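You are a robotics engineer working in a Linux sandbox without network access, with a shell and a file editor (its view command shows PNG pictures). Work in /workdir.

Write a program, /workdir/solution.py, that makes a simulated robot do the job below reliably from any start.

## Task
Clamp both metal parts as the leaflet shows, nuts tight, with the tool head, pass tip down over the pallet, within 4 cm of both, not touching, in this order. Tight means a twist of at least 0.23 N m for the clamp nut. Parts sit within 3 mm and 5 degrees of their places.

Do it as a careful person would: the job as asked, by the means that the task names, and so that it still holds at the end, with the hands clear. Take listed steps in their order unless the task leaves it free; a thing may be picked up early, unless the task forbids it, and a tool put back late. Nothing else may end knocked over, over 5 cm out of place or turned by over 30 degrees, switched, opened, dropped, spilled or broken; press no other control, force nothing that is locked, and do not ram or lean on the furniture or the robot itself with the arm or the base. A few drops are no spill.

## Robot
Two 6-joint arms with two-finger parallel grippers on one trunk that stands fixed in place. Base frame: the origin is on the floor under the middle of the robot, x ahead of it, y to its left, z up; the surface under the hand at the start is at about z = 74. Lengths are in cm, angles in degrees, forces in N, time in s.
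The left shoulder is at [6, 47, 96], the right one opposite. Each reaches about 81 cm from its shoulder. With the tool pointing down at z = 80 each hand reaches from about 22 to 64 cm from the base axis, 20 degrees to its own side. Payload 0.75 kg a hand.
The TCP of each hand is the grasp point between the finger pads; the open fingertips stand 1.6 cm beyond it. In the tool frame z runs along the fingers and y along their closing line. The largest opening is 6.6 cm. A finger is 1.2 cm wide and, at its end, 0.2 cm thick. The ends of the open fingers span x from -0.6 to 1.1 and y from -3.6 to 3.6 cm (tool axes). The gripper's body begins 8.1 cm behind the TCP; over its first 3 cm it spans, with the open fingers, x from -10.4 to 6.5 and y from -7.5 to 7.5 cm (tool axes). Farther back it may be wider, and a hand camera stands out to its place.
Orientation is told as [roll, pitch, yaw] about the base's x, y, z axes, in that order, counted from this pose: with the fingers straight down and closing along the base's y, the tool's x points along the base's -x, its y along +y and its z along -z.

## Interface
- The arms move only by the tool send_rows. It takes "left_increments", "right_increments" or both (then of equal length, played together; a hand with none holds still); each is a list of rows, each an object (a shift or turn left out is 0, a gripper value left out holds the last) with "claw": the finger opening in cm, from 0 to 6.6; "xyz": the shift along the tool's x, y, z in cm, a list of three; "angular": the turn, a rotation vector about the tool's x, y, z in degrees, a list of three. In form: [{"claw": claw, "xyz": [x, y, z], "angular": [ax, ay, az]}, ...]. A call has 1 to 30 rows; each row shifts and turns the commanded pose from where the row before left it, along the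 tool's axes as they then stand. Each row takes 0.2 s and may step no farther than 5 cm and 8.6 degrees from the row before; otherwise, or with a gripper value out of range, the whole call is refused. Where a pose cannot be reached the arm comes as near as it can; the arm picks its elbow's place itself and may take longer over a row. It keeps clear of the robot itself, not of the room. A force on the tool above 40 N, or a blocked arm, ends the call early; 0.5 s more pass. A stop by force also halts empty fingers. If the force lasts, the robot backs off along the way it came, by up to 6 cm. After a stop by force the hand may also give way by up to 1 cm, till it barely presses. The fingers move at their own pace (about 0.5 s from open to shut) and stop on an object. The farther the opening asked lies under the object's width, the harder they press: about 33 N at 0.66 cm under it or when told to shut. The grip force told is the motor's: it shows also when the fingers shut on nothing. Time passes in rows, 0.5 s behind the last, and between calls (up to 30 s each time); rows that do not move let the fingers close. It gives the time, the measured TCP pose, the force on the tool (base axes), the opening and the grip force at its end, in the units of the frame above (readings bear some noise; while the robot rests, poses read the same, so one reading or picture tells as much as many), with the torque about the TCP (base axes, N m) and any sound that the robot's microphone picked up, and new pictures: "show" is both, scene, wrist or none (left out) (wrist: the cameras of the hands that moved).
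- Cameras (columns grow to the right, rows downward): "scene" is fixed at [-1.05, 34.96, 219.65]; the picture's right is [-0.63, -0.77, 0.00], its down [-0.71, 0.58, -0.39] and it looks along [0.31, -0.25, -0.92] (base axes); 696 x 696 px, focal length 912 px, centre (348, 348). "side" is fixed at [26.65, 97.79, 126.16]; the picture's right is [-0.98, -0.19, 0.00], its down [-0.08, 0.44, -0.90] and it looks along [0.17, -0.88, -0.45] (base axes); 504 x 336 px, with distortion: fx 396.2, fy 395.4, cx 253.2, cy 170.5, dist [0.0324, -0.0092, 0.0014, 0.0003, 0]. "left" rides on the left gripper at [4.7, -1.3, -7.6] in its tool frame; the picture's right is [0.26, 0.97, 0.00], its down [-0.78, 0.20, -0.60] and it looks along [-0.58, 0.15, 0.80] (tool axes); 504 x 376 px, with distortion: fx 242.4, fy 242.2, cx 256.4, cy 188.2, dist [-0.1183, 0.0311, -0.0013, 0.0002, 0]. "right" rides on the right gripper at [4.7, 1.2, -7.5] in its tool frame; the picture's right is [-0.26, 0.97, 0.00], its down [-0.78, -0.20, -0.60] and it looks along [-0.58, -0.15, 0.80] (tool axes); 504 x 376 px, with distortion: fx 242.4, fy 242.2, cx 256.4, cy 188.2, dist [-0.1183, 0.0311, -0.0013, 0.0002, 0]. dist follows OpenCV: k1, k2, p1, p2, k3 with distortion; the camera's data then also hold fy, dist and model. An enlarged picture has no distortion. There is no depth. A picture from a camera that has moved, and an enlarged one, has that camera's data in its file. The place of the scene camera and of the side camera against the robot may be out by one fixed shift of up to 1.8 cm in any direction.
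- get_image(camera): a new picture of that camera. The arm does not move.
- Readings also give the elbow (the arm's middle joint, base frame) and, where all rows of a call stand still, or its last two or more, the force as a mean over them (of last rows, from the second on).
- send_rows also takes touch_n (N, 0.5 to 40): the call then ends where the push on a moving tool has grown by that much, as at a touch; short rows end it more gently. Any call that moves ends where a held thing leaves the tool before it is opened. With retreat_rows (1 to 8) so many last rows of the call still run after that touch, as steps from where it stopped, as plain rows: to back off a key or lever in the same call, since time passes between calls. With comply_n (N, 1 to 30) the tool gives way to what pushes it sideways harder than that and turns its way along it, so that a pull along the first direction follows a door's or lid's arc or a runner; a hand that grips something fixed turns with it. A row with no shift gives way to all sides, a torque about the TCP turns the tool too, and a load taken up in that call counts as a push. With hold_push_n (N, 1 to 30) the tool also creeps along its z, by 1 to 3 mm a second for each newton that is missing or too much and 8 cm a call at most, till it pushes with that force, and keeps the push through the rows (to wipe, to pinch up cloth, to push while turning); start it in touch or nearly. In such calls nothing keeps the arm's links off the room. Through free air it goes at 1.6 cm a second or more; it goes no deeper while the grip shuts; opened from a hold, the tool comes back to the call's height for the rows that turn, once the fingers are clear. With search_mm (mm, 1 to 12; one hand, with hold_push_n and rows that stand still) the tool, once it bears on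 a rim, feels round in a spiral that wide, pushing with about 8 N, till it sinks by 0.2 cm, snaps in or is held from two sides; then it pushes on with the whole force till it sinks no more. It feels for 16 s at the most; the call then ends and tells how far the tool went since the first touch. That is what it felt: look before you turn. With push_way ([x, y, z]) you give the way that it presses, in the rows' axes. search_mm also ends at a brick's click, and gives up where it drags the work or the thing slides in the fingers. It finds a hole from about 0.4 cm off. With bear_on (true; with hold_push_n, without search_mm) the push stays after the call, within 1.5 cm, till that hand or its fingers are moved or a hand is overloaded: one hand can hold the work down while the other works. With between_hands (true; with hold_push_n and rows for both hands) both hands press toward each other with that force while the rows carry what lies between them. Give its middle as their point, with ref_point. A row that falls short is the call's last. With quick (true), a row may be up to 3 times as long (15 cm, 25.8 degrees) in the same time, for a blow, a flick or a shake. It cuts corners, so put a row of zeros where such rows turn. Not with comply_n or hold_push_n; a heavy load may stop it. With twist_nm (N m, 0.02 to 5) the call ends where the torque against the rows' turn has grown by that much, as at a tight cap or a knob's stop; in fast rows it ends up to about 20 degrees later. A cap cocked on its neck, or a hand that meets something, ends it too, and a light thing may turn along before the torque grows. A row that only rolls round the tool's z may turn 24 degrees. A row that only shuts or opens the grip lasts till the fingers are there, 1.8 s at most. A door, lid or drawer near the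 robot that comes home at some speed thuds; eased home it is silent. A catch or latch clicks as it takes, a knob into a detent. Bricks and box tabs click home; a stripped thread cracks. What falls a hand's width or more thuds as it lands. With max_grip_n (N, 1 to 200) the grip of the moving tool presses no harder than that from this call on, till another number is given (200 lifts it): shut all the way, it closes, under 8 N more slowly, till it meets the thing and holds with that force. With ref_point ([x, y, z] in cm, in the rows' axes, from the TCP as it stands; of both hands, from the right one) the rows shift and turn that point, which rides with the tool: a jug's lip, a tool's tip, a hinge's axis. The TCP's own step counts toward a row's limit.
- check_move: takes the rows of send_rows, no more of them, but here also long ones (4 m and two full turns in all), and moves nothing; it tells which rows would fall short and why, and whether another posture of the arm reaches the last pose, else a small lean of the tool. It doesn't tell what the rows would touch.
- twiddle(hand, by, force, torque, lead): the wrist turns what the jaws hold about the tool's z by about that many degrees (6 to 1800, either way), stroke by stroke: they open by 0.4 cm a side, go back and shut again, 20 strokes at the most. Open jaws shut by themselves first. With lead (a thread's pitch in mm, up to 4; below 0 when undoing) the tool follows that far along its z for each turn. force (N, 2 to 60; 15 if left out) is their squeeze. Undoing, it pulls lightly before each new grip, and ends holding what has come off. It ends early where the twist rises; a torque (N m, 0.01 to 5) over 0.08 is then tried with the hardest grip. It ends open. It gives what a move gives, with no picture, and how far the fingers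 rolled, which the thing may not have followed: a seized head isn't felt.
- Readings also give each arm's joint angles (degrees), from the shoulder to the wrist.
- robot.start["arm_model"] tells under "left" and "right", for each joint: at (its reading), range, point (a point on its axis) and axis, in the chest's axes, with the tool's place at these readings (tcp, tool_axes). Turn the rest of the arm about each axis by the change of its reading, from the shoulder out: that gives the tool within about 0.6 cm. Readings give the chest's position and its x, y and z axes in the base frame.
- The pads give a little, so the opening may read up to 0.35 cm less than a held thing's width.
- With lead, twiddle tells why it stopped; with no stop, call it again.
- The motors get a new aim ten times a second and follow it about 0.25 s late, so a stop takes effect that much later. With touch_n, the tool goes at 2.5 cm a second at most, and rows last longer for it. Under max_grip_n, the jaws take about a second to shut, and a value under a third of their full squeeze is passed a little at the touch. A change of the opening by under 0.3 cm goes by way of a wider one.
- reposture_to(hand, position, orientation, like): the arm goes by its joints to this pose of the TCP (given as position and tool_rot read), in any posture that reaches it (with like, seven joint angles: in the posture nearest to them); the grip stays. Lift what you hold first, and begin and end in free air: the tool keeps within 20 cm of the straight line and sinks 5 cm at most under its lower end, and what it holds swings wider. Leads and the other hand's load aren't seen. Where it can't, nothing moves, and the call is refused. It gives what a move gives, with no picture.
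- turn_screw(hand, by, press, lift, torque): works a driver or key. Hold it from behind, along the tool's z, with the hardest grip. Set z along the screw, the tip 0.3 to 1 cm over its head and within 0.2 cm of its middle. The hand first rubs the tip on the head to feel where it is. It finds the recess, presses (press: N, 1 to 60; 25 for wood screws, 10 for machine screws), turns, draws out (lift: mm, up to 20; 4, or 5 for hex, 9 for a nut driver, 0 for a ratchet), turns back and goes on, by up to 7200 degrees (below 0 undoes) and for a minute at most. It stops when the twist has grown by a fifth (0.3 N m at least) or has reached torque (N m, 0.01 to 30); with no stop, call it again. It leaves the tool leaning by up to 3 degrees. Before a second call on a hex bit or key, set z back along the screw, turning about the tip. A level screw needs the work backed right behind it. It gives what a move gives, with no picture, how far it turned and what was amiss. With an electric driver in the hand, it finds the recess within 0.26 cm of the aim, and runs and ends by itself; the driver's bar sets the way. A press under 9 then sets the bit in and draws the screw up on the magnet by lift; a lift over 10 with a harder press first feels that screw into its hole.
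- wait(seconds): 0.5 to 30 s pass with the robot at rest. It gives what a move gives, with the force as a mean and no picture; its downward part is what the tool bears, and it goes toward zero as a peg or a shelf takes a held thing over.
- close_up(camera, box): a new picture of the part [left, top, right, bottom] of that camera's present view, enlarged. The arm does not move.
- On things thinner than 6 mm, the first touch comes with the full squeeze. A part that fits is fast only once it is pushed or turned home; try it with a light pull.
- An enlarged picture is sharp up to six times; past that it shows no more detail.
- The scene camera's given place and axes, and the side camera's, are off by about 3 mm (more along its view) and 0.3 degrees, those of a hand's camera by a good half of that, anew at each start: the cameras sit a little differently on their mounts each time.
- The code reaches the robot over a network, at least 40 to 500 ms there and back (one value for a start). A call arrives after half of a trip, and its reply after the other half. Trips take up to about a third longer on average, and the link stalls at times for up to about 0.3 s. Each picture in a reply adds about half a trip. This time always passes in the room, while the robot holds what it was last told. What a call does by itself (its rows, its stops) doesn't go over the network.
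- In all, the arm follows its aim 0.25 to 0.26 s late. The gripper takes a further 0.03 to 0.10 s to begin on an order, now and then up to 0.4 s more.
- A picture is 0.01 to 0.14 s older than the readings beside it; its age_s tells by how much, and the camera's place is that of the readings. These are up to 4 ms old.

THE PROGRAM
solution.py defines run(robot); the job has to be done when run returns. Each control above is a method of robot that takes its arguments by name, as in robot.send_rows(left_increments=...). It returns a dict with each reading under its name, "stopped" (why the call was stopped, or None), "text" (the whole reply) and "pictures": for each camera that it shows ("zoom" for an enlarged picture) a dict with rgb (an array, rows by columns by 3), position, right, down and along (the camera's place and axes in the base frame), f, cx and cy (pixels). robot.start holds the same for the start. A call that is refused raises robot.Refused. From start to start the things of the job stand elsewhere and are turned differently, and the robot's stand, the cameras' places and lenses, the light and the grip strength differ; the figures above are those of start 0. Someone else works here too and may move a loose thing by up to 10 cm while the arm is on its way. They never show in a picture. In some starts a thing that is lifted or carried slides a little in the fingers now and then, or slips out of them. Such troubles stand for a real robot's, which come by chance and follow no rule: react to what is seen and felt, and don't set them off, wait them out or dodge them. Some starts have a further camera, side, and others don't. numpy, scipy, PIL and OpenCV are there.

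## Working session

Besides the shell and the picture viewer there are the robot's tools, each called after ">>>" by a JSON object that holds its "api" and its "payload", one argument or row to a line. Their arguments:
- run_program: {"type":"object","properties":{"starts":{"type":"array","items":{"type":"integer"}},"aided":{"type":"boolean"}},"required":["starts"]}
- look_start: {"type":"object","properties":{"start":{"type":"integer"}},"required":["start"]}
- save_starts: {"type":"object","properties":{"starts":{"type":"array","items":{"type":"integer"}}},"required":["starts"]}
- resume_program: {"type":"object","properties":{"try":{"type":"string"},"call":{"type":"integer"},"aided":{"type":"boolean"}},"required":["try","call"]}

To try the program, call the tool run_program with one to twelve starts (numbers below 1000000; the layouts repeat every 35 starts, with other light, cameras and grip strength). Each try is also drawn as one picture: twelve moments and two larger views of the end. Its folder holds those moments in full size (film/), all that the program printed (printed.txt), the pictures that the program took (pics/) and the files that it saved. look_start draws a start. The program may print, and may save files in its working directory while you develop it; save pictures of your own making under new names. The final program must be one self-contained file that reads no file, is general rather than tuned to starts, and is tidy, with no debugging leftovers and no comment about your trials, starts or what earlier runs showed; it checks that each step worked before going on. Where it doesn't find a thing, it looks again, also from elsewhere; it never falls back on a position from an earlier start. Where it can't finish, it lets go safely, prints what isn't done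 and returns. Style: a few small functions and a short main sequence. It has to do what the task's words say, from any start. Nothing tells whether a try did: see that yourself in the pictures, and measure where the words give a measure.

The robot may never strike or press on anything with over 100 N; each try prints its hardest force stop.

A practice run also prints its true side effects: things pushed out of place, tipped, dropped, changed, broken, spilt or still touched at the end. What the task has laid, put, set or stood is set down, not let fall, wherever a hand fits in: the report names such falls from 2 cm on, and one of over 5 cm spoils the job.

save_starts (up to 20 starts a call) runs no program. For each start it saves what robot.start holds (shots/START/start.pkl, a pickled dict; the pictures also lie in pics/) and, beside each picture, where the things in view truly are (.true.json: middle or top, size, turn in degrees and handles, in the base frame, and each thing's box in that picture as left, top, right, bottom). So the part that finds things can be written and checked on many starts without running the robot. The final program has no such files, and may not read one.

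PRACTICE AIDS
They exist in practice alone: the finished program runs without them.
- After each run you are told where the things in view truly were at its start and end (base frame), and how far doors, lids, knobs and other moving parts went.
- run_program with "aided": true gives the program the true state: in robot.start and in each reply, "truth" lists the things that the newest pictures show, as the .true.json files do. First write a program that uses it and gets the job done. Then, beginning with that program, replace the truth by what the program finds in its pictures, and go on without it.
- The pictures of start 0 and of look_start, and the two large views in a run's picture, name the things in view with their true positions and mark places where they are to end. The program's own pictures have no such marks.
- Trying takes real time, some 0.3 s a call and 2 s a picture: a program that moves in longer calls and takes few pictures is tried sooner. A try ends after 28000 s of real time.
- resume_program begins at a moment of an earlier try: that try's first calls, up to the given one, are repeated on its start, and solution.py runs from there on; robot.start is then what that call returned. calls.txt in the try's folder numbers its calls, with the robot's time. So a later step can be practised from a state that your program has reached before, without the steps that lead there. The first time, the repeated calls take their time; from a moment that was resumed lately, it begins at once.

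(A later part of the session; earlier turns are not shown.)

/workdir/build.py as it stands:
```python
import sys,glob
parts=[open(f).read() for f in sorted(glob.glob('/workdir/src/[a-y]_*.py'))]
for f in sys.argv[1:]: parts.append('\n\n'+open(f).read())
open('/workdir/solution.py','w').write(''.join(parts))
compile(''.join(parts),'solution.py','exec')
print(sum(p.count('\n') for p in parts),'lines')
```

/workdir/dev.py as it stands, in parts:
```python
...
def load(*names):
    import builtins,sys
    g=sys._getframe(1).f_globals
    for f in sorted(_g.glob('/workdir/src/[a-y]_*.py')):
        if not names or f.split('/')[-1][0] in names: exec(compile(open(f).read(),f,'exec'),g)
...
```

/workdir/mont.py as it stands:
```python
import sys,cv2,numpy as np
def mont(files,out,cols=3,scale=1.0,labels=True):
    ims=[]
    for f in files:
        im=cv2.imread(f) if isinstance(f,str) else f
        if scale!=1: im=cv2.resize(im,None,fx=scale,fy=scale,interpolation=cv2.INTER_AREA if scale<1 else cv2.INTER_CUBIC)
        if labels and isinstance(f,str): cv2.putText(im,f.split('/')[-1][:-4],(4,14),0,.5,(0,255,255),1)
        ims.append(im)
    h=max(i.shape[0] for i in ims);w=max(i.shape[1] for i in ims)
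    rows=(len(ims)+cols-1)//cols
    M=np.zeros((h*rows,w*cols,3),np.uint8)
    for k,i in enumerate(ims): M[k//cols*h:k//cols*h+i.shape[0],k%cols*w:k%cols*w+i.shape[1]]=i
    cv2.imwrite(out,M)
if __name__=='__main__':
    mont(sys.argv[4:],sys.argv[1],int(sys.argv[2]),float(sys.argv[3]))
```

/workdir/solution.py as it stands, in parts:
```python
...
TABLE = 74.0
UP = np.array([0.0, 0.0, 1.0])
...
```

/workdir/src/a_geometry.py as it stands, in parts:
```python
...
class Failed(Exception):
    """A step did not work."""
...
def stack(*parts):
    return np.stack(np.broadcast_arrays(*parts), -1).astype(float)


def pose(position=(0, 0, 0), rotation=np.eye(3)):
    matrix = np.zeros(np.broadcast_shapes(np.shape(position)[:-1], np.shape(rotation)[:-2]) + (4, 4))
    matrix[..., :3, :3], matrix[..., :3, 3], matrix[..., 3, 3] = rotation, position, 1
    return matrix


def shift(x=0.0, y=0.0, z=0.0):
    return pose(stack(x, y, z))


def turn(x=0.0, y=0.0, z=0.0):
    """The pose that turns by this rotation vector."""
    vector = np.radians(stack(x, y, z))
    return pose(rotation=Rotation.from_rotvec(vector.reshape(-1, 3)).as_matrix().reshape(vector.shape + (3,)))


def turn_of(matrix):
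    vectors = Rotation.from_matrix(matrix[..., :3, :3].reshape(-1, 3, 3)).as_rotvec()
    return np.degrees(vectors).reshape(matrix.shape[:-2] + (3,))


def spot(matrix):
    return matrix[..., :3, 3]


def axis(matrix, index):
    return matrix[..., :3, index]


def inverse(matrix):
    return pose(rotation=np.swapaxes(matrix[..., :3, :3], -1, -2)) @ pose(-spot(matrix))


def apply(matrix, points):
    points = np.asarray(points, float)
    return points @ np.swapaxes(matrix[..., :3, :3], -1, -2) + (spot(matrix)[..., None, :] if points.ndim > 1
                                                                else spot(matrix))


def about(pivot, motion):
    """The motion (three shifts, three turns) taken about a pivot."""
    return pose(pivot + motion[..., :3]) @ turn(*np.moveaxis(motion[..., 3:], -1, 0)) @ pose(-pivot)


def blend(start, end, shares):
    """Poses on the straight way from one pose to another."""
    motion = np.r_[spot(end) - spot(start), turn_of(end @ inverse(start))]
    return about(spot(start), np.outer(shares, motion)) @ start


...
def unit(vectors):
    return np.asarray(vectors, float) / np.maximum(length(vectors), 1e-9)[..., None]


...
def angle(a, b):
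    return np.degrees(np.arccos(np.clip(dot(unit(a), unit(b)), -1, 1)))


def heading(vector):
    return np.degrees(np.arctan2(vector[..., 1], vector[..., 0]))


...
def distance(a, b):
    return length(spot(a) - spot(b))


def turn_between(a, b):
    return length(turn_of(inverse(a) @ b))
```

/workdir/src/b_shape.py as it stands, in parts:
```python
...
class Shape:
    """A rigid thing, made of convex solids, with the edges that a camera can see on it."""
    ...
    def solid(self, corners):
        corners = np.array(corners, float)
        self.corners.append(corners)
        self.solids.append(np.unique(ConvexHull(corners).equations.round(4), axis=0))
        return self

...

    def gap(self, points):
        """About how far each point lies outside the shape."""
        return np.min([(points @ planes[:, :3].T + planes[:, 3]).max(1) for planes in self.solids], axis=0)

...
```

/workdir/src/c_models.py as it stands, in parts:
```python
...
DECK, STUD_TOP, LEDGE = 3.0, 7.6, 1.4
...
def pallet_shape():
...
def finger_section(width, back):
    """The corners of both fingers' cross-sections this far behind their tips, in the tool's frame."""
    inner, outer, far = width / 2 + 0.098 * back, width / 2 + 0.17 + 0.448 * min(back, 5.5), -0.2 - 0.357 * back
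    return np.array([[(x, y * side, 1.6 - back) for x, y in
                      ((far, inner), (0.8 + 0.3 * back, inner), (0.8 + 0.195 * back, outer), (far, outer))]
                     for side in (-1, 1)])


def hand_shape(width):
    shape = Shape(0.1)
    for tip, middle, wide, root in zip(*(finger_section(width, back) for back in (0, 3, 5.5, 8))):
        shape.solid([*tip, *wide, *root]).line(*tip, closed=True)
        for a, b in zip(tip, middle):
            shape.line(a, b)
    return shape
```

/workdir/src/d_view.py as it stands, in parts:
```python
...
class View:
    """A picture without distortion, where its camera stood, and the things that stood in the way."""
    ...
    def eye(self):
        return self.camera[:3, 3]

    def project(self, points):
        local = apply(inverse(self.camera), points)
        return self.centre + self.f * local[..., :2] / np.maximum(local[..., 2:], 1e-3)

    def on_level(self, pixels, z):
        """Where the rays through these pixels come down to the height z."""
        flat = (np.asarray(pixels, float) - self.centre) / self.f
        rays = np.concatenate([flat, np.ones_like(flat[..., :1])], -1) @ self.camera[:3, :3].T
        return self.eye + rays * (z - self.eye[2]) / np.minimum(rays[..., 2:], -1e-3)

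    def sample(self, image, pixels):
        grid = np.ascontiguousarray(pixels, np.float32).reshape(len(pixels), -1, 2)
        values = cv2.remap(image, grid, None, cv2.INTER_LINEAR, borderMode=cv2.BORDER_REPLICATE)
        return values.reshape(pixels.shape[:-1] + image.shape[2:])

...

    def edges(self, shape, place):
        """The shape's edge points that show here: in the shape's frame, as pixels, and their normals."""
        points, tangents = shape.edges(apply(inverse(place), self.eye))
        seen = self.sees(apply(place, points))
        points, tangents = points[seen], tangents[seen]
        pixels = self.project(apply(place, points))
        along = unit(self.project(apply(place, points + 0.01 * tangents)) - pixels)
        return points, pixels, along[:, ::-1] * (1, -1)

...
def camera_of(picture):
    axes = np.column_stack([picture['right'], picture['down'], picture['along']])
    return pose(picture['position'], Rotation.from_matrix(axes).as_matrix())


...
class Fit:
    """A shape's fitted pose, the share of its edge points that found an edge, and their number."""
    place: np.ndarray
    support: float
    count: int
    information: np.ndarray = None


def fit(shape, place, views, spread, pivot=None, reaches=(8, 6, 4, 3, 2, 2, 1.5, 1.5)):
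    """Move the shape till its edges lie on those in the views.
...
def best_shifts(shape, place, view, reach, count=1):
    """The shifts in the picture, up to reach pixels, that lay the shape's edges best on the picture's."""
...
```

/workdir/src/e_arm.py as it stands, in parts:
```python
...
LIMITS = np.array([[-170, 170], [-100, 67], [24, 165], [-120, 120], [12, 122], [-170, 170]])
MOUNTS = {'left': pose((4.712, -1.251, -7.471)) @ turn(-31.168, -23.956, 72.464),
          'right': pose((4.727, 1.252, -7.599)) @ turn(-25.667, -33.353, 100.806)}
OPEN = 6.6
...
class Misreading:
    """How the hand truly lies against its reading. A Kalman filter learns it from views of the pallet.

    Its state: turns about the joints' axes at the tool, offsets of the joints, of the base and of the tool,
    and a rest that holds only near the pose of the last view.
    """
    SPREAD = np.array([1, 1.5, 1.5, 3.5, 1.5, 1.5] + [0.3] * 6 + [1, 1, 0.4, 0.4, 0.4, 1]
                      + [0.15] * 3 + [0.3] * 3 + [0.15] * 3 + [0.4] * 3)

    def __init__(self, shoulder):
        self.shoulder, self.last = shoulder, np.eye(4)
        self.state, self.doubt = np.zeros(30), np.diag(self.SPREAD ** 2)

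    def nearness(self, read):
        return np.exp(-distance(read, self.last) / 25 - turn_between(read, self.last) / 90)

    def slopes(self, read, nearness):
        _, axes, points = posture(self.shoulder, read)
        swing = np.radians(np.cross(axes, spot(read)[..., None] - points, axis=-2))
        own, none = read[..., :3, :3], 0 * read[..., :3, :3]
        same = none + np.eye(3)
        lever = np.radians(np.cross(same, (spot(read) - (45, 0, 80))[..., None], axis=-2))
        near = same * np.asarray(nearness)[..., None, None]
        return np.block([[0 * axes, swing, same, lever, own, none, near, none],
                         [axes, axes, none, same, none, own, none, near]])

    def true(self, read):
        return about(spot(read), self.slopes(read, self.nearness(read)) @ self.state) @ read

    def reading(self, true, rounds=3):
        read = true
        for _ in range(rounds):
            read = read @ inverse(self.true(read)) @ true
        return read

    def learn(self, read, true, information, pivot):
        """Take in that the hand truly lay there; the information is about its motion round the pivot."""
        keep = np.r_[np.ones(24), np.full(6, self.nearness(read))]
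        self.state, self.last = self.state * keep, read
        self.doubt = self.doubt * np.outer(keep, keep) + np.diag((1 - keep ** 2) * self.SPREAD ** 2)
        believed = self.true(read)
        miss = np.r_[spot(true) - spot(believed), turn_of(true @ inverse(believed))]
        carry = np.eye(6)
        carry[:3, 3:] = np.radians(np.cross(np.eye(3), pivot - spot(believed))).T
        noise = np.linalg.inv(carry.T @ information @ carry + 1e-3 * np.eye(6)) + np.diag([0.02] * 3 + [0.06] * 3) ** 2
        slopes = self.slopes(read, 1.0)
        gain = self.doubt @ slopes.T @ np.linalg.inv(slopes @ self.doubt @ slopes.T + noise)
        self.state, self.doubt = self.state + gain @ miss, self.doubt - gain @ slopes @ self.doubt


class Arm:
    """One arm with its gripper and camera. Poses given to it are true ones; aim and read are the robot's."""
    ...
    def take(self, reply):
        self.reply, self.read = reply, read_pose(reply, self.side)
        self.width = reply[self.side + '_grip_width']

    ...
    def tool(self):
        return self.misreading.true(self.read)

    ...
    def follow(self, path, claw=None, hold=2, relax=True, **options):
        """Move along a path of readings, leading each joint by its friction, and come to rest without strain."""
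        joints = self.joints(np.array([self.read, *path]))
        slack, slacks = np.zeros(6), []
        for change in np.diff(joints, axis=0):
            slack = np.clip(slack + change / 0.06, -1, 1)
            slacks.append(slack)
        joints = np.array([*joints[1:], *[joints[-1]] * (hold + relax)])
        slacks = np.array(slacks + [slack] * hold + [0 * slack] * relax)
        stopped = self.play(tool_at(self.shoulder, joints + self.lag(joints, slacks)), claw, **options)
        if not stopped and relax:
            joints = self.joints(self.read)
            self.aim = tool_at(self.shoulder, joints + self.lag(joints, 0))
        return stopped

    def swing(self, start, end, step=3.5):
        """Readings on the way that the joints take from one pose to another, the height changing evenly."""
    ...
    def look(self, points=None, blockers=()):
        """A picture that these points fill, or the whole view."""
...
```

View /workdir/view/a.png

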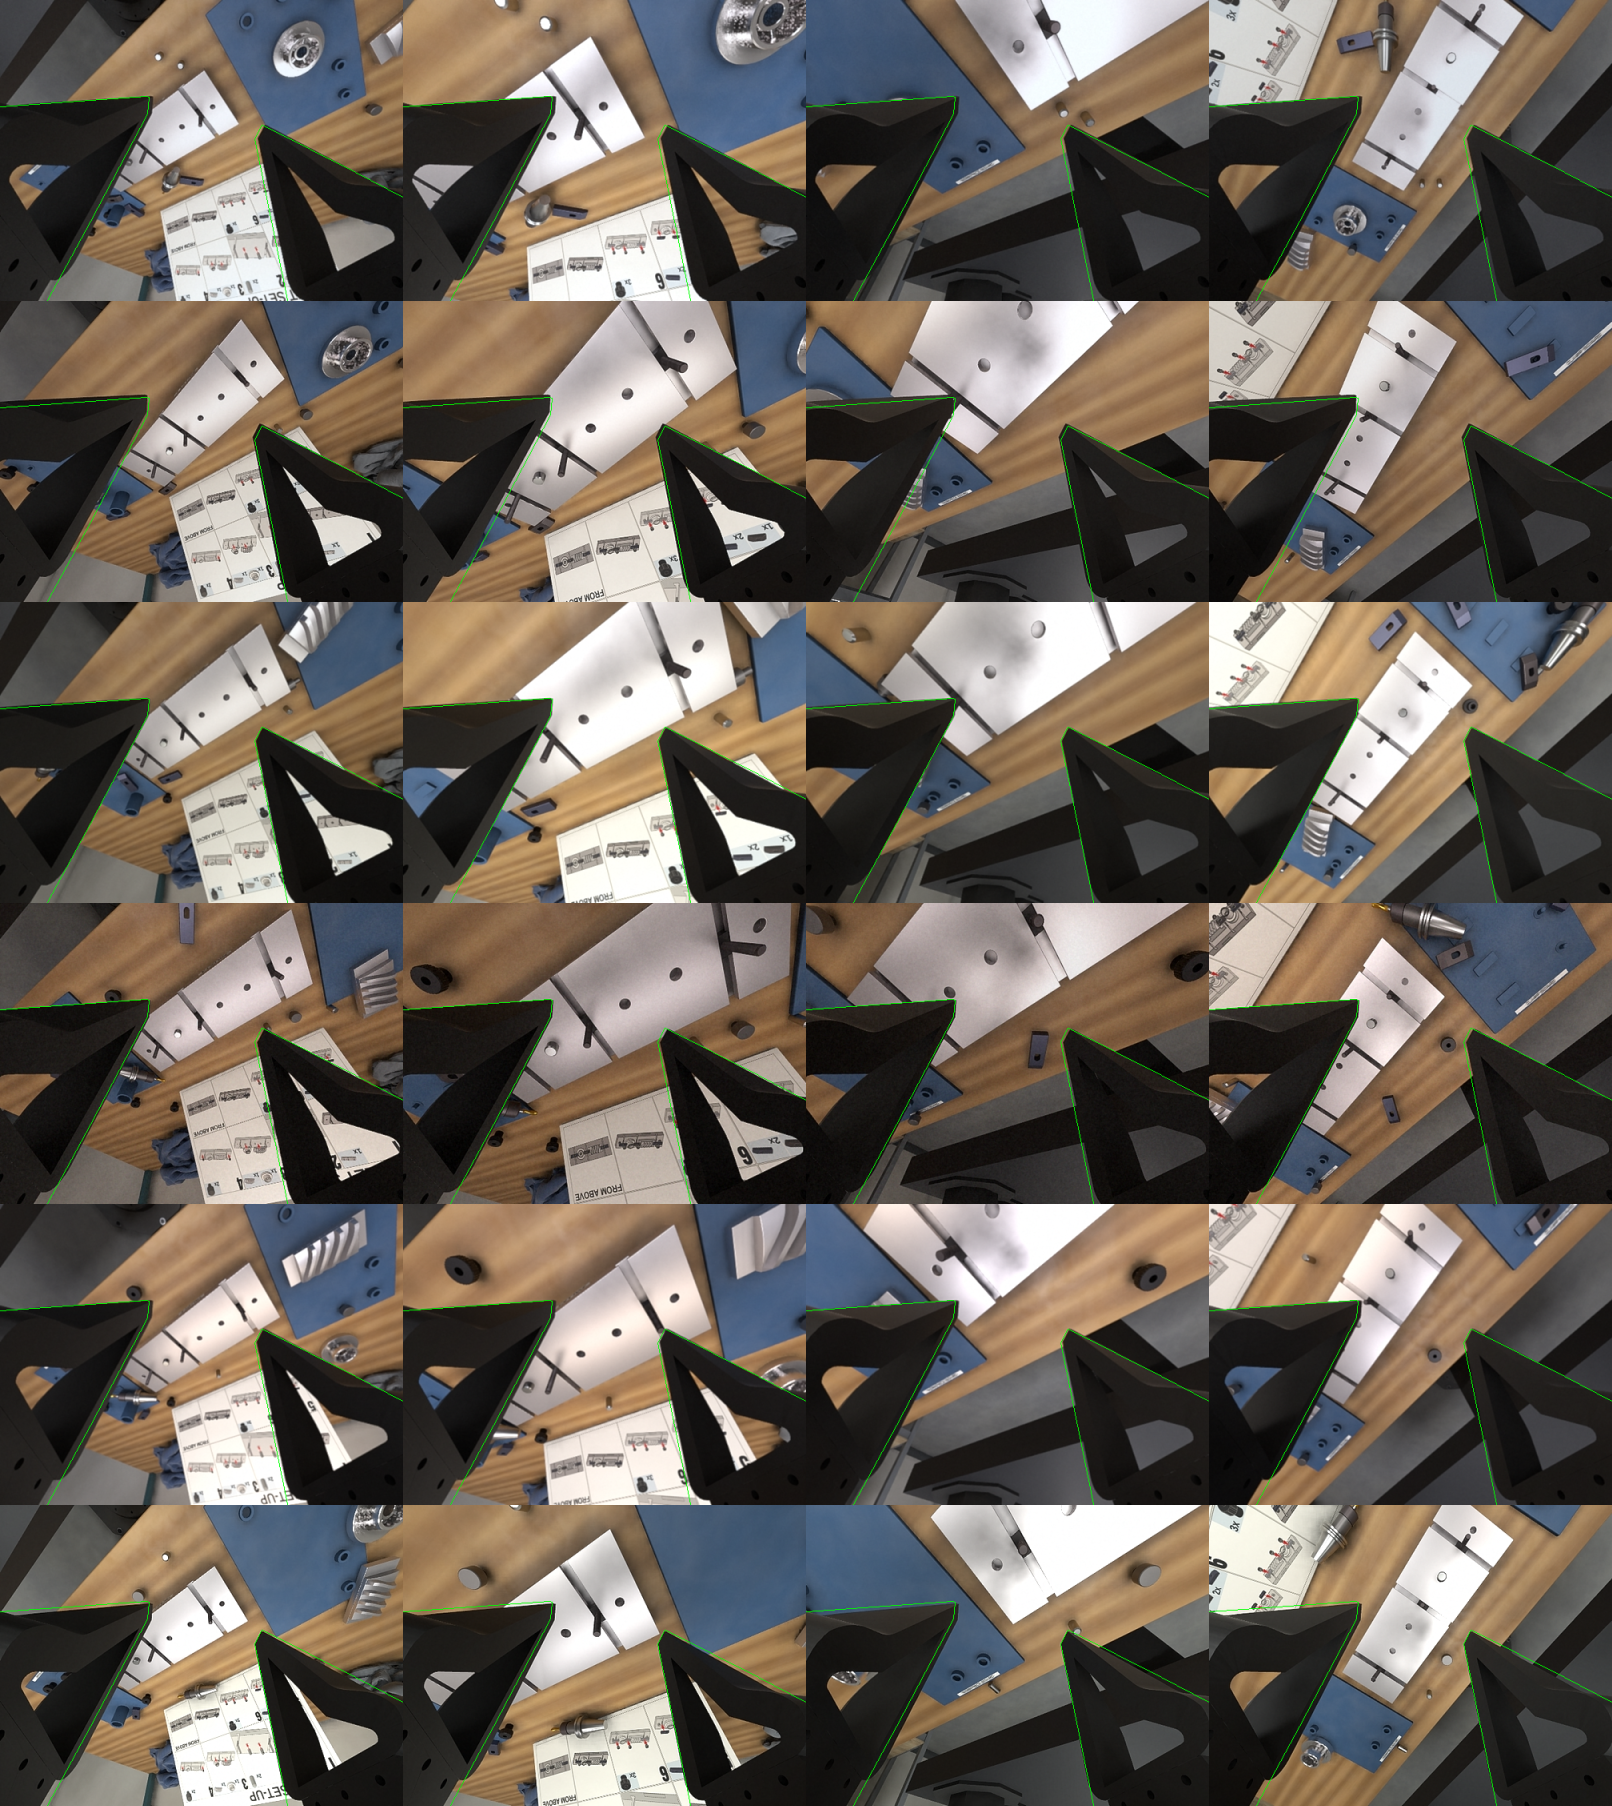

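```bash
cd /workdir; python3 - <<'E'
f='/workdir/src/b_shape.py';s=open(f).read()
s=s.replace('''    def gap(self, points):''','''    def extent(self):
        return np.vstack(self.corners)

    def gap(self, points):''')
open(f,'w').write(s)
f='/workdir/src/d_view.py';s=open(f).read()
s=s.replace('''    def edges(self, shape, place):
        """The shape's edge''','''    def outline(self, shape, place, mask=None):
        """A mask of the pixels that the shape covers."""
        mask = np.zeros(self.rgb.shape[:2], np.uint8) if mask is None else mask
        for corners in shape.corners:
            points = apply(place, corners)
            if ((points - self.eye) @ axis(self.camera, 2)).min() > 0.3:
                pixels = np.clip(self.project(points), -4000, 4000)
                cv2.fillConvexPoly(mask, cv2.convexHull(np.round(pixels).astype(np.int32)), 1)
        return mask

    def open_pixels(self, margin):
        """A mask of the pixels that nothing known stands before."""
        mask = np.zeros(self.rgb.shape[:2], np.uint8)
        for shape, place, _ in self.blockers:
            self.outline(shape, place, mask)
        return 1 - cv2.dilate(mask, np.ones((2 * margin + 1,) * 2))

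    def chart(self, image, grid):
        """The image's values at a grid of points, and which of them it shows."""
        pixels = self.project(grid)
        inside = ((pixels > 1) & (pixels < self.size - 2)).all(-1)
        return self.sample(image, pixels), inside & (self.sample(self.open_pixels(6), pixels) > 0)

    def edges(self, shape, place):
        """The shape's edge''')
s+='''

def moved_in_view(view, place, pixels, level=True):
    """The pose moved so that it shows shifted by these pixels: along its level, or else across the view."""
    there = view.project(spot(place)) + pixels
    if level:
        return pose(view.on_level(there, place[2, 3]), place[:3, :3])
    depth = (spot(place) - view.eye) @ axis(view.camera, 2)
    return pose(view.camera[:3, :2] @ pixels * depth / view.f) @ place


def find_slabs(signs, grid, size, yaws):
    """Where a rectangle of this size lies best on the pluses of a chart, with minuses round it. Best first."""
    step = grid[1, 0, 0] - grid[0, 0, 0]
    line = np.arange(-24, 24.01, step)
    found = []
    for yaw in yaws:
        local = np.abs(apply(turn(z=-yaw), stack(line[:, None], line[None], 0)))[..., :2]
        outside = np.max(local - np.array(size) / 2, -1)
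        kernel = np.select([outside < 0, outside < 3], [1, -1]).astype(np.float32)
        score = cv2.filter2D(signs.astype(np.float32), -1, kernel, borderType=cv2.BORDER_CONSTANT)
        best = np.unravel_index(score.argmax(), score.shape)
        found.append((score[best] / np.abs(kernel).sum(), pose(grid[best]) @ turn(z=yaw)))
    return sorted(found, key=lambda item: -item[0])
'''
open(f,'w').write(s)
E
cat > src/f_pallet.py <<'E'


# ---------------------------------------------------------------- finding the pallet and learning the hands

PALLET = pallet_shape()


def fit_hand(arm):
    """Learn from a picture of the open fingers how the camera sits on the gripper."""
    shape = hand_shape(arm.width)
    view = arm.look(apply(arm.tool, [(0, -4.6, 1.6), (0, 4.6, 1.6), (2, 0, -1)]))
    view.camera, view.blockers = arm.mount, []
    best = max((fit(shape, moved_in_view(view, np.eye(4), pixels, False), [view], [0.3] * 3 + [0.05] * 3, view.eye,
                    (8, 8, 6, 6, 4, 3, 2, 2, 1.5)) for _, pixels in best_shifts(shape, np.eye(4), view, 24, 3)),
               key=lambda found: found.support)
    if best.support > 0.6:
        arm.mount = inverse(best.place) @ arm.mount
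    return best.support > 0.6


def fit_roughly_known(shape, place, view, spread, reach):
    """Fit a shape that may show up to reach pixels from where it is expected."""
    seen = view.edges(shape, place)[0]
    if len(seen) < 12:
        return Fit(place, 0.0, 0)
    starts = [pixels for _, pixels in best_shifts(shape, place, view, reach, 2)] if reach else [np.zeros(2)]
    middle = pose(apply(place, seen.mean(0)))
    fits = [fit(shape, moved_in_view(view, middle, pixels) @ inverse(middle) @ place, [view], spread, spot(middle))
            for pixels in starts]
    best = max(fits, key=lambda found: found.support)
    best.pivot = spot(middle)
    return best


def find_pallet(view):
    """The pallet's pose as this view tells it, from its pale deck; None unless its edges agree."""
    grid = stack(np.arange(20, 60, 0.5)[:, None], np.arange(-45, 45, 0.5)[None], TABLE + DECK)
    pale, seen = view.chart(np.log(view.rgb[..., ::2].min(-1).astype(np.float32) + 10), grid)
    if seen.sum() < 2000:
        return None
    signs = seen * np.tanh((pale - np.percentile(pale[seen], 40) - 0.4) / 0.15)
    place = find_slabs(signs, grid, (38.4, 13), range(0, 180, 3))[0][1] @ shift(z=-DECK)
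    worse, better = sorted((fit_roughly_known(PALLET, place @ turn(z=yaw), view, [1.5] * 3 + [3] * 3, 14)
                            for yaw in (0, 180)), key=lambda found: found.support)
    clear = better.support > max(0.6, worse.support + 0.05) and better.count > 250
    return better.place if clear else None
E
python3 - <<'E'
f='/workdir/src/d_view.py';s=open(f).read()
s=s.replace("    information: np.ndarray = None\n","    information: np.ndarray = None\n    pivot: np.ndarray = None\n")
open(f,'w').write(s)
E
cat > /tmp/a.py <<'E'
from dev import *; load()
import time,json
for s in (10,16,5,14,17,9):
    st,cal=pickle.load(open(f'runs/004_start{s}/cal.pkl','rb'))
    t=[o for o in json.load(open(f'shots/{s}/pics/000_scene.true.json'))['things'] if o['name']=='pallet'][0]
    P=pose([*t['centre'][:2],74])@turn(z=t['yaw'])
    out=[]
    t0=time.time()
    for h,p,R,o in cal:
        z=o['pictures']['zoom'];tool=camera_of(z)@inverse(MOUNTS[h]);v=View(z,camera_of(z),[(hand_shape(6.6),tool,.1)])
        if camera_of(z)[2,3]<100: continue
        f=find_pallet(v)
        out.append('-' if f is None else f'{distance(f,P):.1f}/{turn_between(f,P):.0f}')
    print(s,out,round((time.time()-t0)/len(out),2))
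E
python3 - < /tmp/a.py
```

```text
10 ['0.8/1', '0.8/2', '0.8/2', '-', '0.6/1', '0.6/1', '0.7/1', '0.7/1', '1.2/2', '1.1/2', '0.9/2', '1.1/2', '0.7/1', '0.9/1', '0.8/1'] 0.22
16 ['2.6/5', '2.4/5', '1.8/5', '1.9/5', '2.0/5', '1.9/5', '1.8/5', '1.9/5', '0.2/1', '0.2/1', '0.3/1', '-', '-', '-', '-'] 0.25
5 ['0.3/3', '0.4/3', '0.6/3', '0.5/3', '1.3/3', '1.4/3', '1.2/3', '1.2/3', '1.6/3', '1.6/3', '1.5/3', '-', '0.9/3', '0.9/3', '1.0/3', '1.1/3', '1.0/3', '0.9/3', '-', '0.9/3', '0.9/3', '-', '1.1/3'] 0.22
14 ['1.2/2', '1.2/3', '1.2/3', '1.2/3', '0.3/2', '0.3/2', '0.2/2', '0.2/2', '1.2/2', '1.1/1', '1.0/1', '-', '-', '-', '-'] 0.21
17 ['0.9/1', '0.8/1', '0.6/1', '-', '0.8/1', '0.9/2', '0.9/2', '0.9/2', '1.3/3', '1.1/2', '0.8/2', '-', '-', '-', '-'] 0.2
9 ['0.8/2', '0.6/2', '0.3/2', '-', '0.9/2', '1.0/2', '0.8/2', '0.8/2', '2.9/5', '3.0/6', '3.2/6', '2.7/6', '2.0/5', '2.2/6', '3.3/6'] 0.21
```

```bash
cd /workdir; python3 - <<'E'
f='/workdir/src/e_arm.py';s=open(f).read()
s=s.replace("[1, 1, 0.4, 0.4, 0.4, 1]","[2, 2, 0.4, 0.4, 0.4, 3]")
s=s.replace("    def __init__(self, shoulder):\n        self.shoulder, self.last","    MIDDLE = np.array([45.0, 0.0, 80.0])\n\n    def __init__(self, shoulder):\n        self.shoulder, self.last").replace("[0.4] * 3)\n\n    MIDDLE","[0.4] * 3)\n    MIDDLE")
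s=s.replace("(spot(read) - (45, 0, 80))","(spot(read) - self.MIDDLE)")
s=s.replace('''    def learn(self, read''','''    def spread(self, read):
        """How unsure the true pose is: three shifts and three turns."""
        nearness = self.nearness(read)
        slopes = self.slopes(read, nearness)
        return np.sqrt(np.diag(slopes @ self.doubt @ slopes.T) + (1 - nearness ** 2) * self.SPREAD[24:] ** 2)

    def drop_base_offset(self):
        """Forget the base's offset along the table, and tell how all that was seen moves with that."""
        offset = self.state[12:18] * (1, 1, 0, 0, 0, 1)
        self.state[12:18] -= offset
        return inverse(about(self.MIDDLE, offset))

    def learn(self, read''')
s=s.replace("        joints = self.joints(np.array([self.read, *path]))\n","        joints = self.joints(np.array([self.read, *path]))\n        joints[:, 2] = np.maximum(joints[:, 2], LIMITS[2, 0] - 6)\n")
open(f,'w').write(s)
E
mv src/f_pallet.py src/g_pallet.py
cat > src/f_bench.py <<'E'


# ---------------------------------------------------------------- the bench and moving over it

class Relief:
    """The height of what stands on the table: finely for the fingers, and with more room for the rest."""
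    CORNER, STEP, CELLS = np.array([10.0, -85.0]), 0.25, np.array([380, 680])

    def __init__(self, placed):
        self.height = np.full(self.CELLS, TABLE, np.float32)
        for shape, place in placed:
            for corners, planes in zip(shape.corners, shape.solids):
                self.add(apply(place, corners), planes @ inverse(place))
        self.fine, self.wide = (cv2.dilate(self.height, cv2.getStructuringElement(cv2.MORPH_ELLIPSE, (n, n)))
                                for n in (3, 11))

    def add(self, corners, planes):
        low, high = self.cell(corners.min(0)), self.cell(corners.max(0)) + 1
        xs, ys = (self.CORNER[k] + self.STEP * np.arange(low[k], high[k]) for k in (0, 1))
        rest = stack(xs[:, None], ys[None], 1) @ planes[:, [0, 1, 3]].T - 0.08
        ups = planes[:, 2]
        top = np.min(-rest[..., ups > 0.05] / ups[ups > 0.05], -1, initial=corners[:, 2].max())
        inside = (rest + top[..., None] * ups < 0.01).all(-1)
        patch = self.height[low[0]:high[0], low[1]:high[1]]
        patch[inside] = np.maximum(patch, top)[inside]

    def cell(self, points):
        return np.clip(np.rint((points[..., :2] - self.CORNER) / self.STEP).astype(int), 0, self.CELLS - 1)

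    def over(self, points, layer):
        cells = self.cell(points)
        return points[..., 2] - layer[cells[..., 0], cells[..., 1]]

    def clearance(self, tools, width, load=None):
        """How far the hand, with the points of its load, stands over what is under it."""
        near = finger_points(width) if load is None else np.vstack([finger_points(width), load])
        return np.minimum(self.over(apply(tools, near), self.fine).min(-1),
                          self.over(apply(tools, body_points(width)), self.wide).min(-1) - 0.7)

    def headroom(self, tools, width, load):
        points = np.vstack([finger_points(width), body_points(width), *([] if load is None else [load])])
        return self.over(apply(tools, points), self.wide).min(-1)


def round_section(width, back, count):
    corners = finger_section(width, back)
    return np.linspace(corners, np.roll(corners, 1, axis=1), count, endpoint=False).reshape(-1, 3)


def finger_points(width):
    return np.vstack([round_section(width, back, 2 + (back > 2)) for back in (0, 0.5, 1.1, 1.8, 2.6, 3.5)])


def body_points(width):
    blocks = [(np.linspace(-2, 3.5, 3), np.linspace(-7.5, 7.5, 8), (-8.1,)), ((5, 6.5), (-3, -1, 1, 3), (-7.2, -10)),
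              (np.linspace(-11, -4, 4), np.linspace(-4, 4, 5), (-10.2,)), ((-11, 4), (-4, 0, 4), (-14.2, -19))]
    return np.vstack([round_section(width, back, 2) for back in (5, 7)]
                     + [list(itertools.product(*block)) for block in blocks])


@dataclass
class Bench:
    """All that is known: the pallet's pose, the fixtures as shapes with poses, the loose things, and the arms."""
    arms: list
    pallet: np.ndarray = None
    fixtures: list = field(default_factory=list)
    things: list = field(default_factory=list)

    def placed(self, without=None):
        return self.fixtures + [(thing.kind.shape, thing.place) for thing in self.things
                                if thing is not without and thing.place is not None]

    def relief(self, without=None):
        return Relief(self.placed(without))


def stance(arm, point, lean=0.0, twist=0.0):
    """The tool at a point, pointing down but for its lean away from the shoulder."""
    point = np.asarray(point, float)
    return pose(point) @ turn(z=heading(point - arm.shoulder)) @ turn(y=180 - lean) @ turn(z=twist)


def strain(arm, tools):
    """How awkward these poses are for the arm: nothing in the middle of its ranges, infinite out of them."""
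    joints = arm.joints(arm.misreading.reading(tools, 1))
    room = np.minimum(joints - LIMITS[:, 0], LIMITS[:, 1] - joints)
    return np.where(room.min(-1) > 0, np.sum(np.maximum(1 - room / (10, 10, 16, 40, 20, 40), 0) ** 2, -1), np.inf)


def line(start, end, step):
    count = int(max(distance(start, end) / step, turn_between(start, end) / (2.2 * step))) + 1
    return blend(start, end, np.arange(1, count + 1) / count)


def raised(tool, height):
    return shift(z=max(0.0, height - tool[2, 3])) @ tool


def travel(arm, goal, relief, load=None, claw=None):
    """Go to the goal, no higher than it takes to pass over all that stands on the way."""
    start, end = arm.read, arm.misreading.reading(goal)
    for height in np.arange(min(start[2, 3], end[2, 3]), 118, 1.0):
        first, last = raised(start, height), raised(end, height)
        probe = arm.misreading.true(arm.swing(first, last, 1.5))
        if relief.headroom(probe, max(arm.width, claw or 0), load).min() > 1.2:
            break
    else:
        raise Failed('there is no free way for the hand')
    up = [*line(start, first, 3), first] if distance(start, first) > 0.1 else []
    down = [last, *line(last, end, 2.5)] if distance(last, end) > 0.1 else []
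    if up and claw is not None:
        arm.follow(up)
        up = []
    stopped = arm.follow([*up, *arm.swing(first, last), *down], claw)
    if stopped:
        raise Failed(f'the {arm.side} arm was stopped on its way: {stopped}')


def settle(arm, goal, within=0.08, tries=3):
    """Work off what the hand is still away from the goal."""
    for _ in range(tries):
        if distance(arm.tool, goal) < within and turn_between(arm.tool, goal) < 1:
            return
        arm.follow([arm.misreading.reading(goal)])


def park(bench, arm):
    goal = stance(arm, (28, 52 * arm.sign, 100))
    if distance(arm.tool, goal) > 5:
        travel(arm, goal, bench.relief())


def take_turn(bench, arm):
    """Get the other arm out of this one's way."""
    for other in bench.arms:
        if other is not arm and other.tool[1, 3] * other.sign < 42:
            park(bench, other)


def viewpoint(arm, point, reach, relief, twist=None, lean=None):
    """A pose from which the camera sees the point past the fingers, from this far and as steeply as it can."""
    leans, twists = (grid.ravel() for grid in np.meshgrid(np.arange(-25, 56, 5.0), np.arange(-135, 136, 15.0)))
    ray = arm.mount[:3, :3] @ unit([0, -0.45, 1])
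    tools = stance(arm, point, leans, twists) @ pose(-spot(arm.mount) - reach * ray)
    cost = angle(tools[:, :3, :3] @ ray, -UP) / 20 if lean is None else np.abs(leans - lean) / 10
    cost += np.abs(twists - 15 * arm.sign) / 150 if twist is None else np.abs(twists - twist) / 20
    cost += strain(arm, tools) + np.where(relief.headroom(tools, OPEN, None) > 2, 0, np.inf)
    return tools[cost.argmin()] if np.isfinite(cost.min()) else None
E
cat >> src/g_pallet.py <<'E'


def sight_pallet(bench, arm, held=None, points=None):
    """Look at the pallet and learn from that how the hand truly lies. Gives the view, or None if that failed."""
    view = arm.look(points, [(shape, place, 0.15) for shape, place in bench.placed() if shape is not PALLET]
                    + ([] if held is None else [(held.kind.shape, arm.tool @ held.grip, 0.25)]))
    spread, depth = arm.misreading.spread(arm.read), view.eye[2] - TABLE - DECK
    off, turned = spread[:3].max(), spread[3:].max()
    off += depth * np.radians(turned)
    found = fit_roughly_known(PALLET, bench.pallet, view, [2 * off] * 3 + [2 * turned] * 3,
                              min(48, max(8, 2.5 * off * view.f / depth)))
    note('pallet', arm.side, found.support, found.count, spot(found.place) - spot(bench.pallet), turn_of(found.place @ inverse(bench.pallet)), view=view, items=[(PALLET, found.place)])
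    if found.support < 0.5 or found.count < 60:
        return None
    before = arm.tool
    arm.misreading.learn(arm.read, bench.pallet @ inverse(found.place) @ before, found.information, found.pivot)
    change = arm.tool @ inverse(before)
    view.camera = change @ view.camera
    return view


def locate_pallet(bench):
    for arm, x in itertools.product(bench.arms, (42, 35, 50)):
        take_turn(bench, arm)
        goal = viewpoint(arm, (x, 0, TABLE + DECK), 38, bench.relief(), twist=-40 * arm.sign)
        if goal is None:
            continue
        travel(arm, goal, bench.relief())
        place = find_pallet(arm.look())
        if place is not None:
            bench.pallet = pose((*spot(place)[:2], TABLE)) @ turn(z=heading(axis(place, 0)))
            bench.fixtures.append((PALLET, bench.pallet))
            return arm
    raise Failed('the pallet is not to be seen')


def learn_hand(bench, arm):
    """Show the pallet to the hand's camera from several sides."""
    take_turn(bench, arm)
    middle, along = apply(bench.pallet, (0, 0, DECK)), axis(bench.pallet, 0) * np.sign(axis(bench.pallet, 0)[1])
    hand_known, sightings = False, 0
    for out, reach, twist, lean in ((6, 34, -40, 0), (12, 28, 45, -10), (10, 26, -110, 10), (2, 26, -15, 30),
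                                    (12, 22, 0, 0)):
        goal = viewpoint(arm, middle + out * arm.sign * along, reach, bench.relief(), twist * arm.sign, lean)
        if goal is not None:
            travel(arm, goal, bench.relief(), claw=OPEN)
            hand_known = hand_known or fit_hand(arm)
            sightings += hand_known and sight_pallet(bench, arm) is not None
    if sightings < 2:
        raise Failed(f'the {arm.side} camera does not make out the pallet')
E
cat > src/a_note.py <<'E'


# DEV-BEGIN
import os, pickle, time
NOTES = {'n': 0, 'calls': 0, 't': 0.0}


def note(*words, view=None, items=()):
    def text(w):
        if isinstance(w, np.ndarray):
            return np.array2string(w, precision=2, suppress_small=True, floatmode='fixed')
        return f'{w:.2f}' if isinstance(w, (float, np.floating)) else str(w)
    tag = ''
    if view is not None and not os.environ.get('NOPICS'):
        NOTES['n'] += 1
        tag = f' #{NOTES["n"]}'
        im = np.ascontiguousarray(view.rgb[:, :, ::-1])
        for k, (sh, pl) in enumerate(items):
            for p in view.edges(sh, pl)[1]:
                cv2.circle(im, tuple(int(round(c)) for c in p * 16), 9, [(0, 255, 0), (0, 0, 255), (255, 255, 0)][k % 3], -1, cv2.LINE_AA, 4)
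        cv2.putText(im, f'{NOTES["n"]} {words[0]} {text(words[1]) if len(words) > 1 else ""}', (3, 14), 0, .5, (0, 255, 255))
        os.makedirs('dbg', exist_ok=True)
        cv2.imwrite(f'dbg/{NOTES["n"]:03d}.jpg', im, [cv2.IMWRITE_JPEG_QUALITY, 90])
        pickle.dump(dict(png=cv2.imencode('.png', view.rgb)[1], f=view.f, centre=view.centre, camera=view.camera, blockers=view.blockers, items=items, words=words), open(f'dbg/{NOTES["n"]:03d}.pkl', 'wb')) if NOTES.get('keep') else None
    with open('log.txt', 'a') as f:
        f.write(f'[{NOTES["calls"]} {NOTES["t"]:.0f}s] ' + ' '.join(text(w) for w in words) + tag + '\n')


class Recorder:
    def __init__(self, robot):
        self.robot, self.start, self.Refused = robot, robot.start, robot.Refused
        self.file = open('calls.pkl', 'wb')
        self.dump('start', {}, robot.start)

    def dump(self, name, kw, reply):
        slim = dict(reply)
        slim['pictures'] = {k: dict(v, rgb=cv2.imencode('.png', v['rgb'])[1]) for k, v in reply.get('pictures', {}).items()}
        pickle.dump((name, kw, slim), self.file)
        self.file.flush()

    def __getattr__(self, name):
        def call(**kw):
            reply = getattr(self.robot, name)(**kw)
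            NOTES['calls'] += 1
            NOTES['t'] = reply.get('time_s', NOTES['t'])
            self.dump(name, kw, reply)
            return reply
        return call
# DEV-END
E
mv src/a_note.py src/a_z_note.py; ls src
cat > exp/cal.py <<'E'
def run(robot):
    robot=Recorder(robot);NOTES['keep']=True
    bench=Bench([Arm(robot,'left'),Arm(robot,'right')])
    truth=robot.start['truth']
    first=locate_pallet(bench)
    learn_hand(bench,first)
    bench.pallet[:]=first.misreading.drop_base_offset()@bench.pallet
    t=[o for o in truth if o['name']=='pallet'][0]
    note('pallet found',spot(bench.pallet),heading(axis(bench.pallet,0)),t['centre'],t['yaw'])
    other=[a for a in bench.arms if a is not first][0]
    learn_hand(bench,other)
    log=[]
    for arm in (other,first):
        note(arm.side,arm.misreading.state,spot(arm.mount)-spot(MOUNTS[arm.side]))
        take_turn(bench,arm)
        goal=stance(arm,apply(bench.pallet,(0,0,12))+(0,10*arm.sign,0),10)
        travel(arm,goal,bench.relief())
        def err(g): return np.r_[spot(arm.tool)-spot(g),arm.joints(arm.read)-arm.joints(arm.misreading.reading(g))]
        note('arrive',err(goal))
        for w in (1,3):
            arm.take(robot.wait(seconds=w));note('wait',w,err(goal))
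        for i in range(3):
            arm.follow([arm.misreading.reading(goal)]);note('settle',err(goal))
        for d in ((0,0,-.6),(0,0,-1.5),(.3,0,0),(0,.15,0),(0,0,3)):
            goal=shift(*d)@goal
            arm.follow(line(arm.read,arm.misreading.reading(goal),.6));note('move',d,err(goal))
        goal=shift(0,0,-2)@goal
        arm.follow(line(arm.read,arm.misreading.reading(goal),.6),relax=False);note('norelax',err(goal))
        for w in (1,3):
            arm.take(robot.wait(seconds=w));note('wait',w,err(goal))
        for x,y in [(31,4),(43,4),(55,4),(67,8),(67,30),(55,28),(43,28),(31,28),(31,52),(43,52),(55,52),(67,52)]:
            g=viewpoint(arm,(x,y*arm.sign,TABLE),32,Relief(bench.placed()+[(Shape().solid([(a,b,c) for a,c in((56,74),(71,100),(90,100),(90,74)) for b in(-32,32)]),np.eye(4))] if x<50 else []),twist=None)
            if g is None: note('no view',x,y);continue
            if x>60: g=viewpoint(arm,(x,y*arm.sign,TABLE),32,bench.relief(),lean=15)
            travel(arm,g,bench.relief())
            v=arm.look(apply(arm.tool@arm.mount,[(-20,-24,30),(20,-24,30),(0,4,30)]))
            note('survey',arm.side,x,y,spot(g),arm.joints(arm.read),err(g),view=v)
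E
python3 build.py exp/cal.py
```

```text
a_geometry.py
a_z_note.py
b_shape.py
c_models.py
d_view.py
e_arm.py
f_bench.py
g_pallet.py
1007 lines
```

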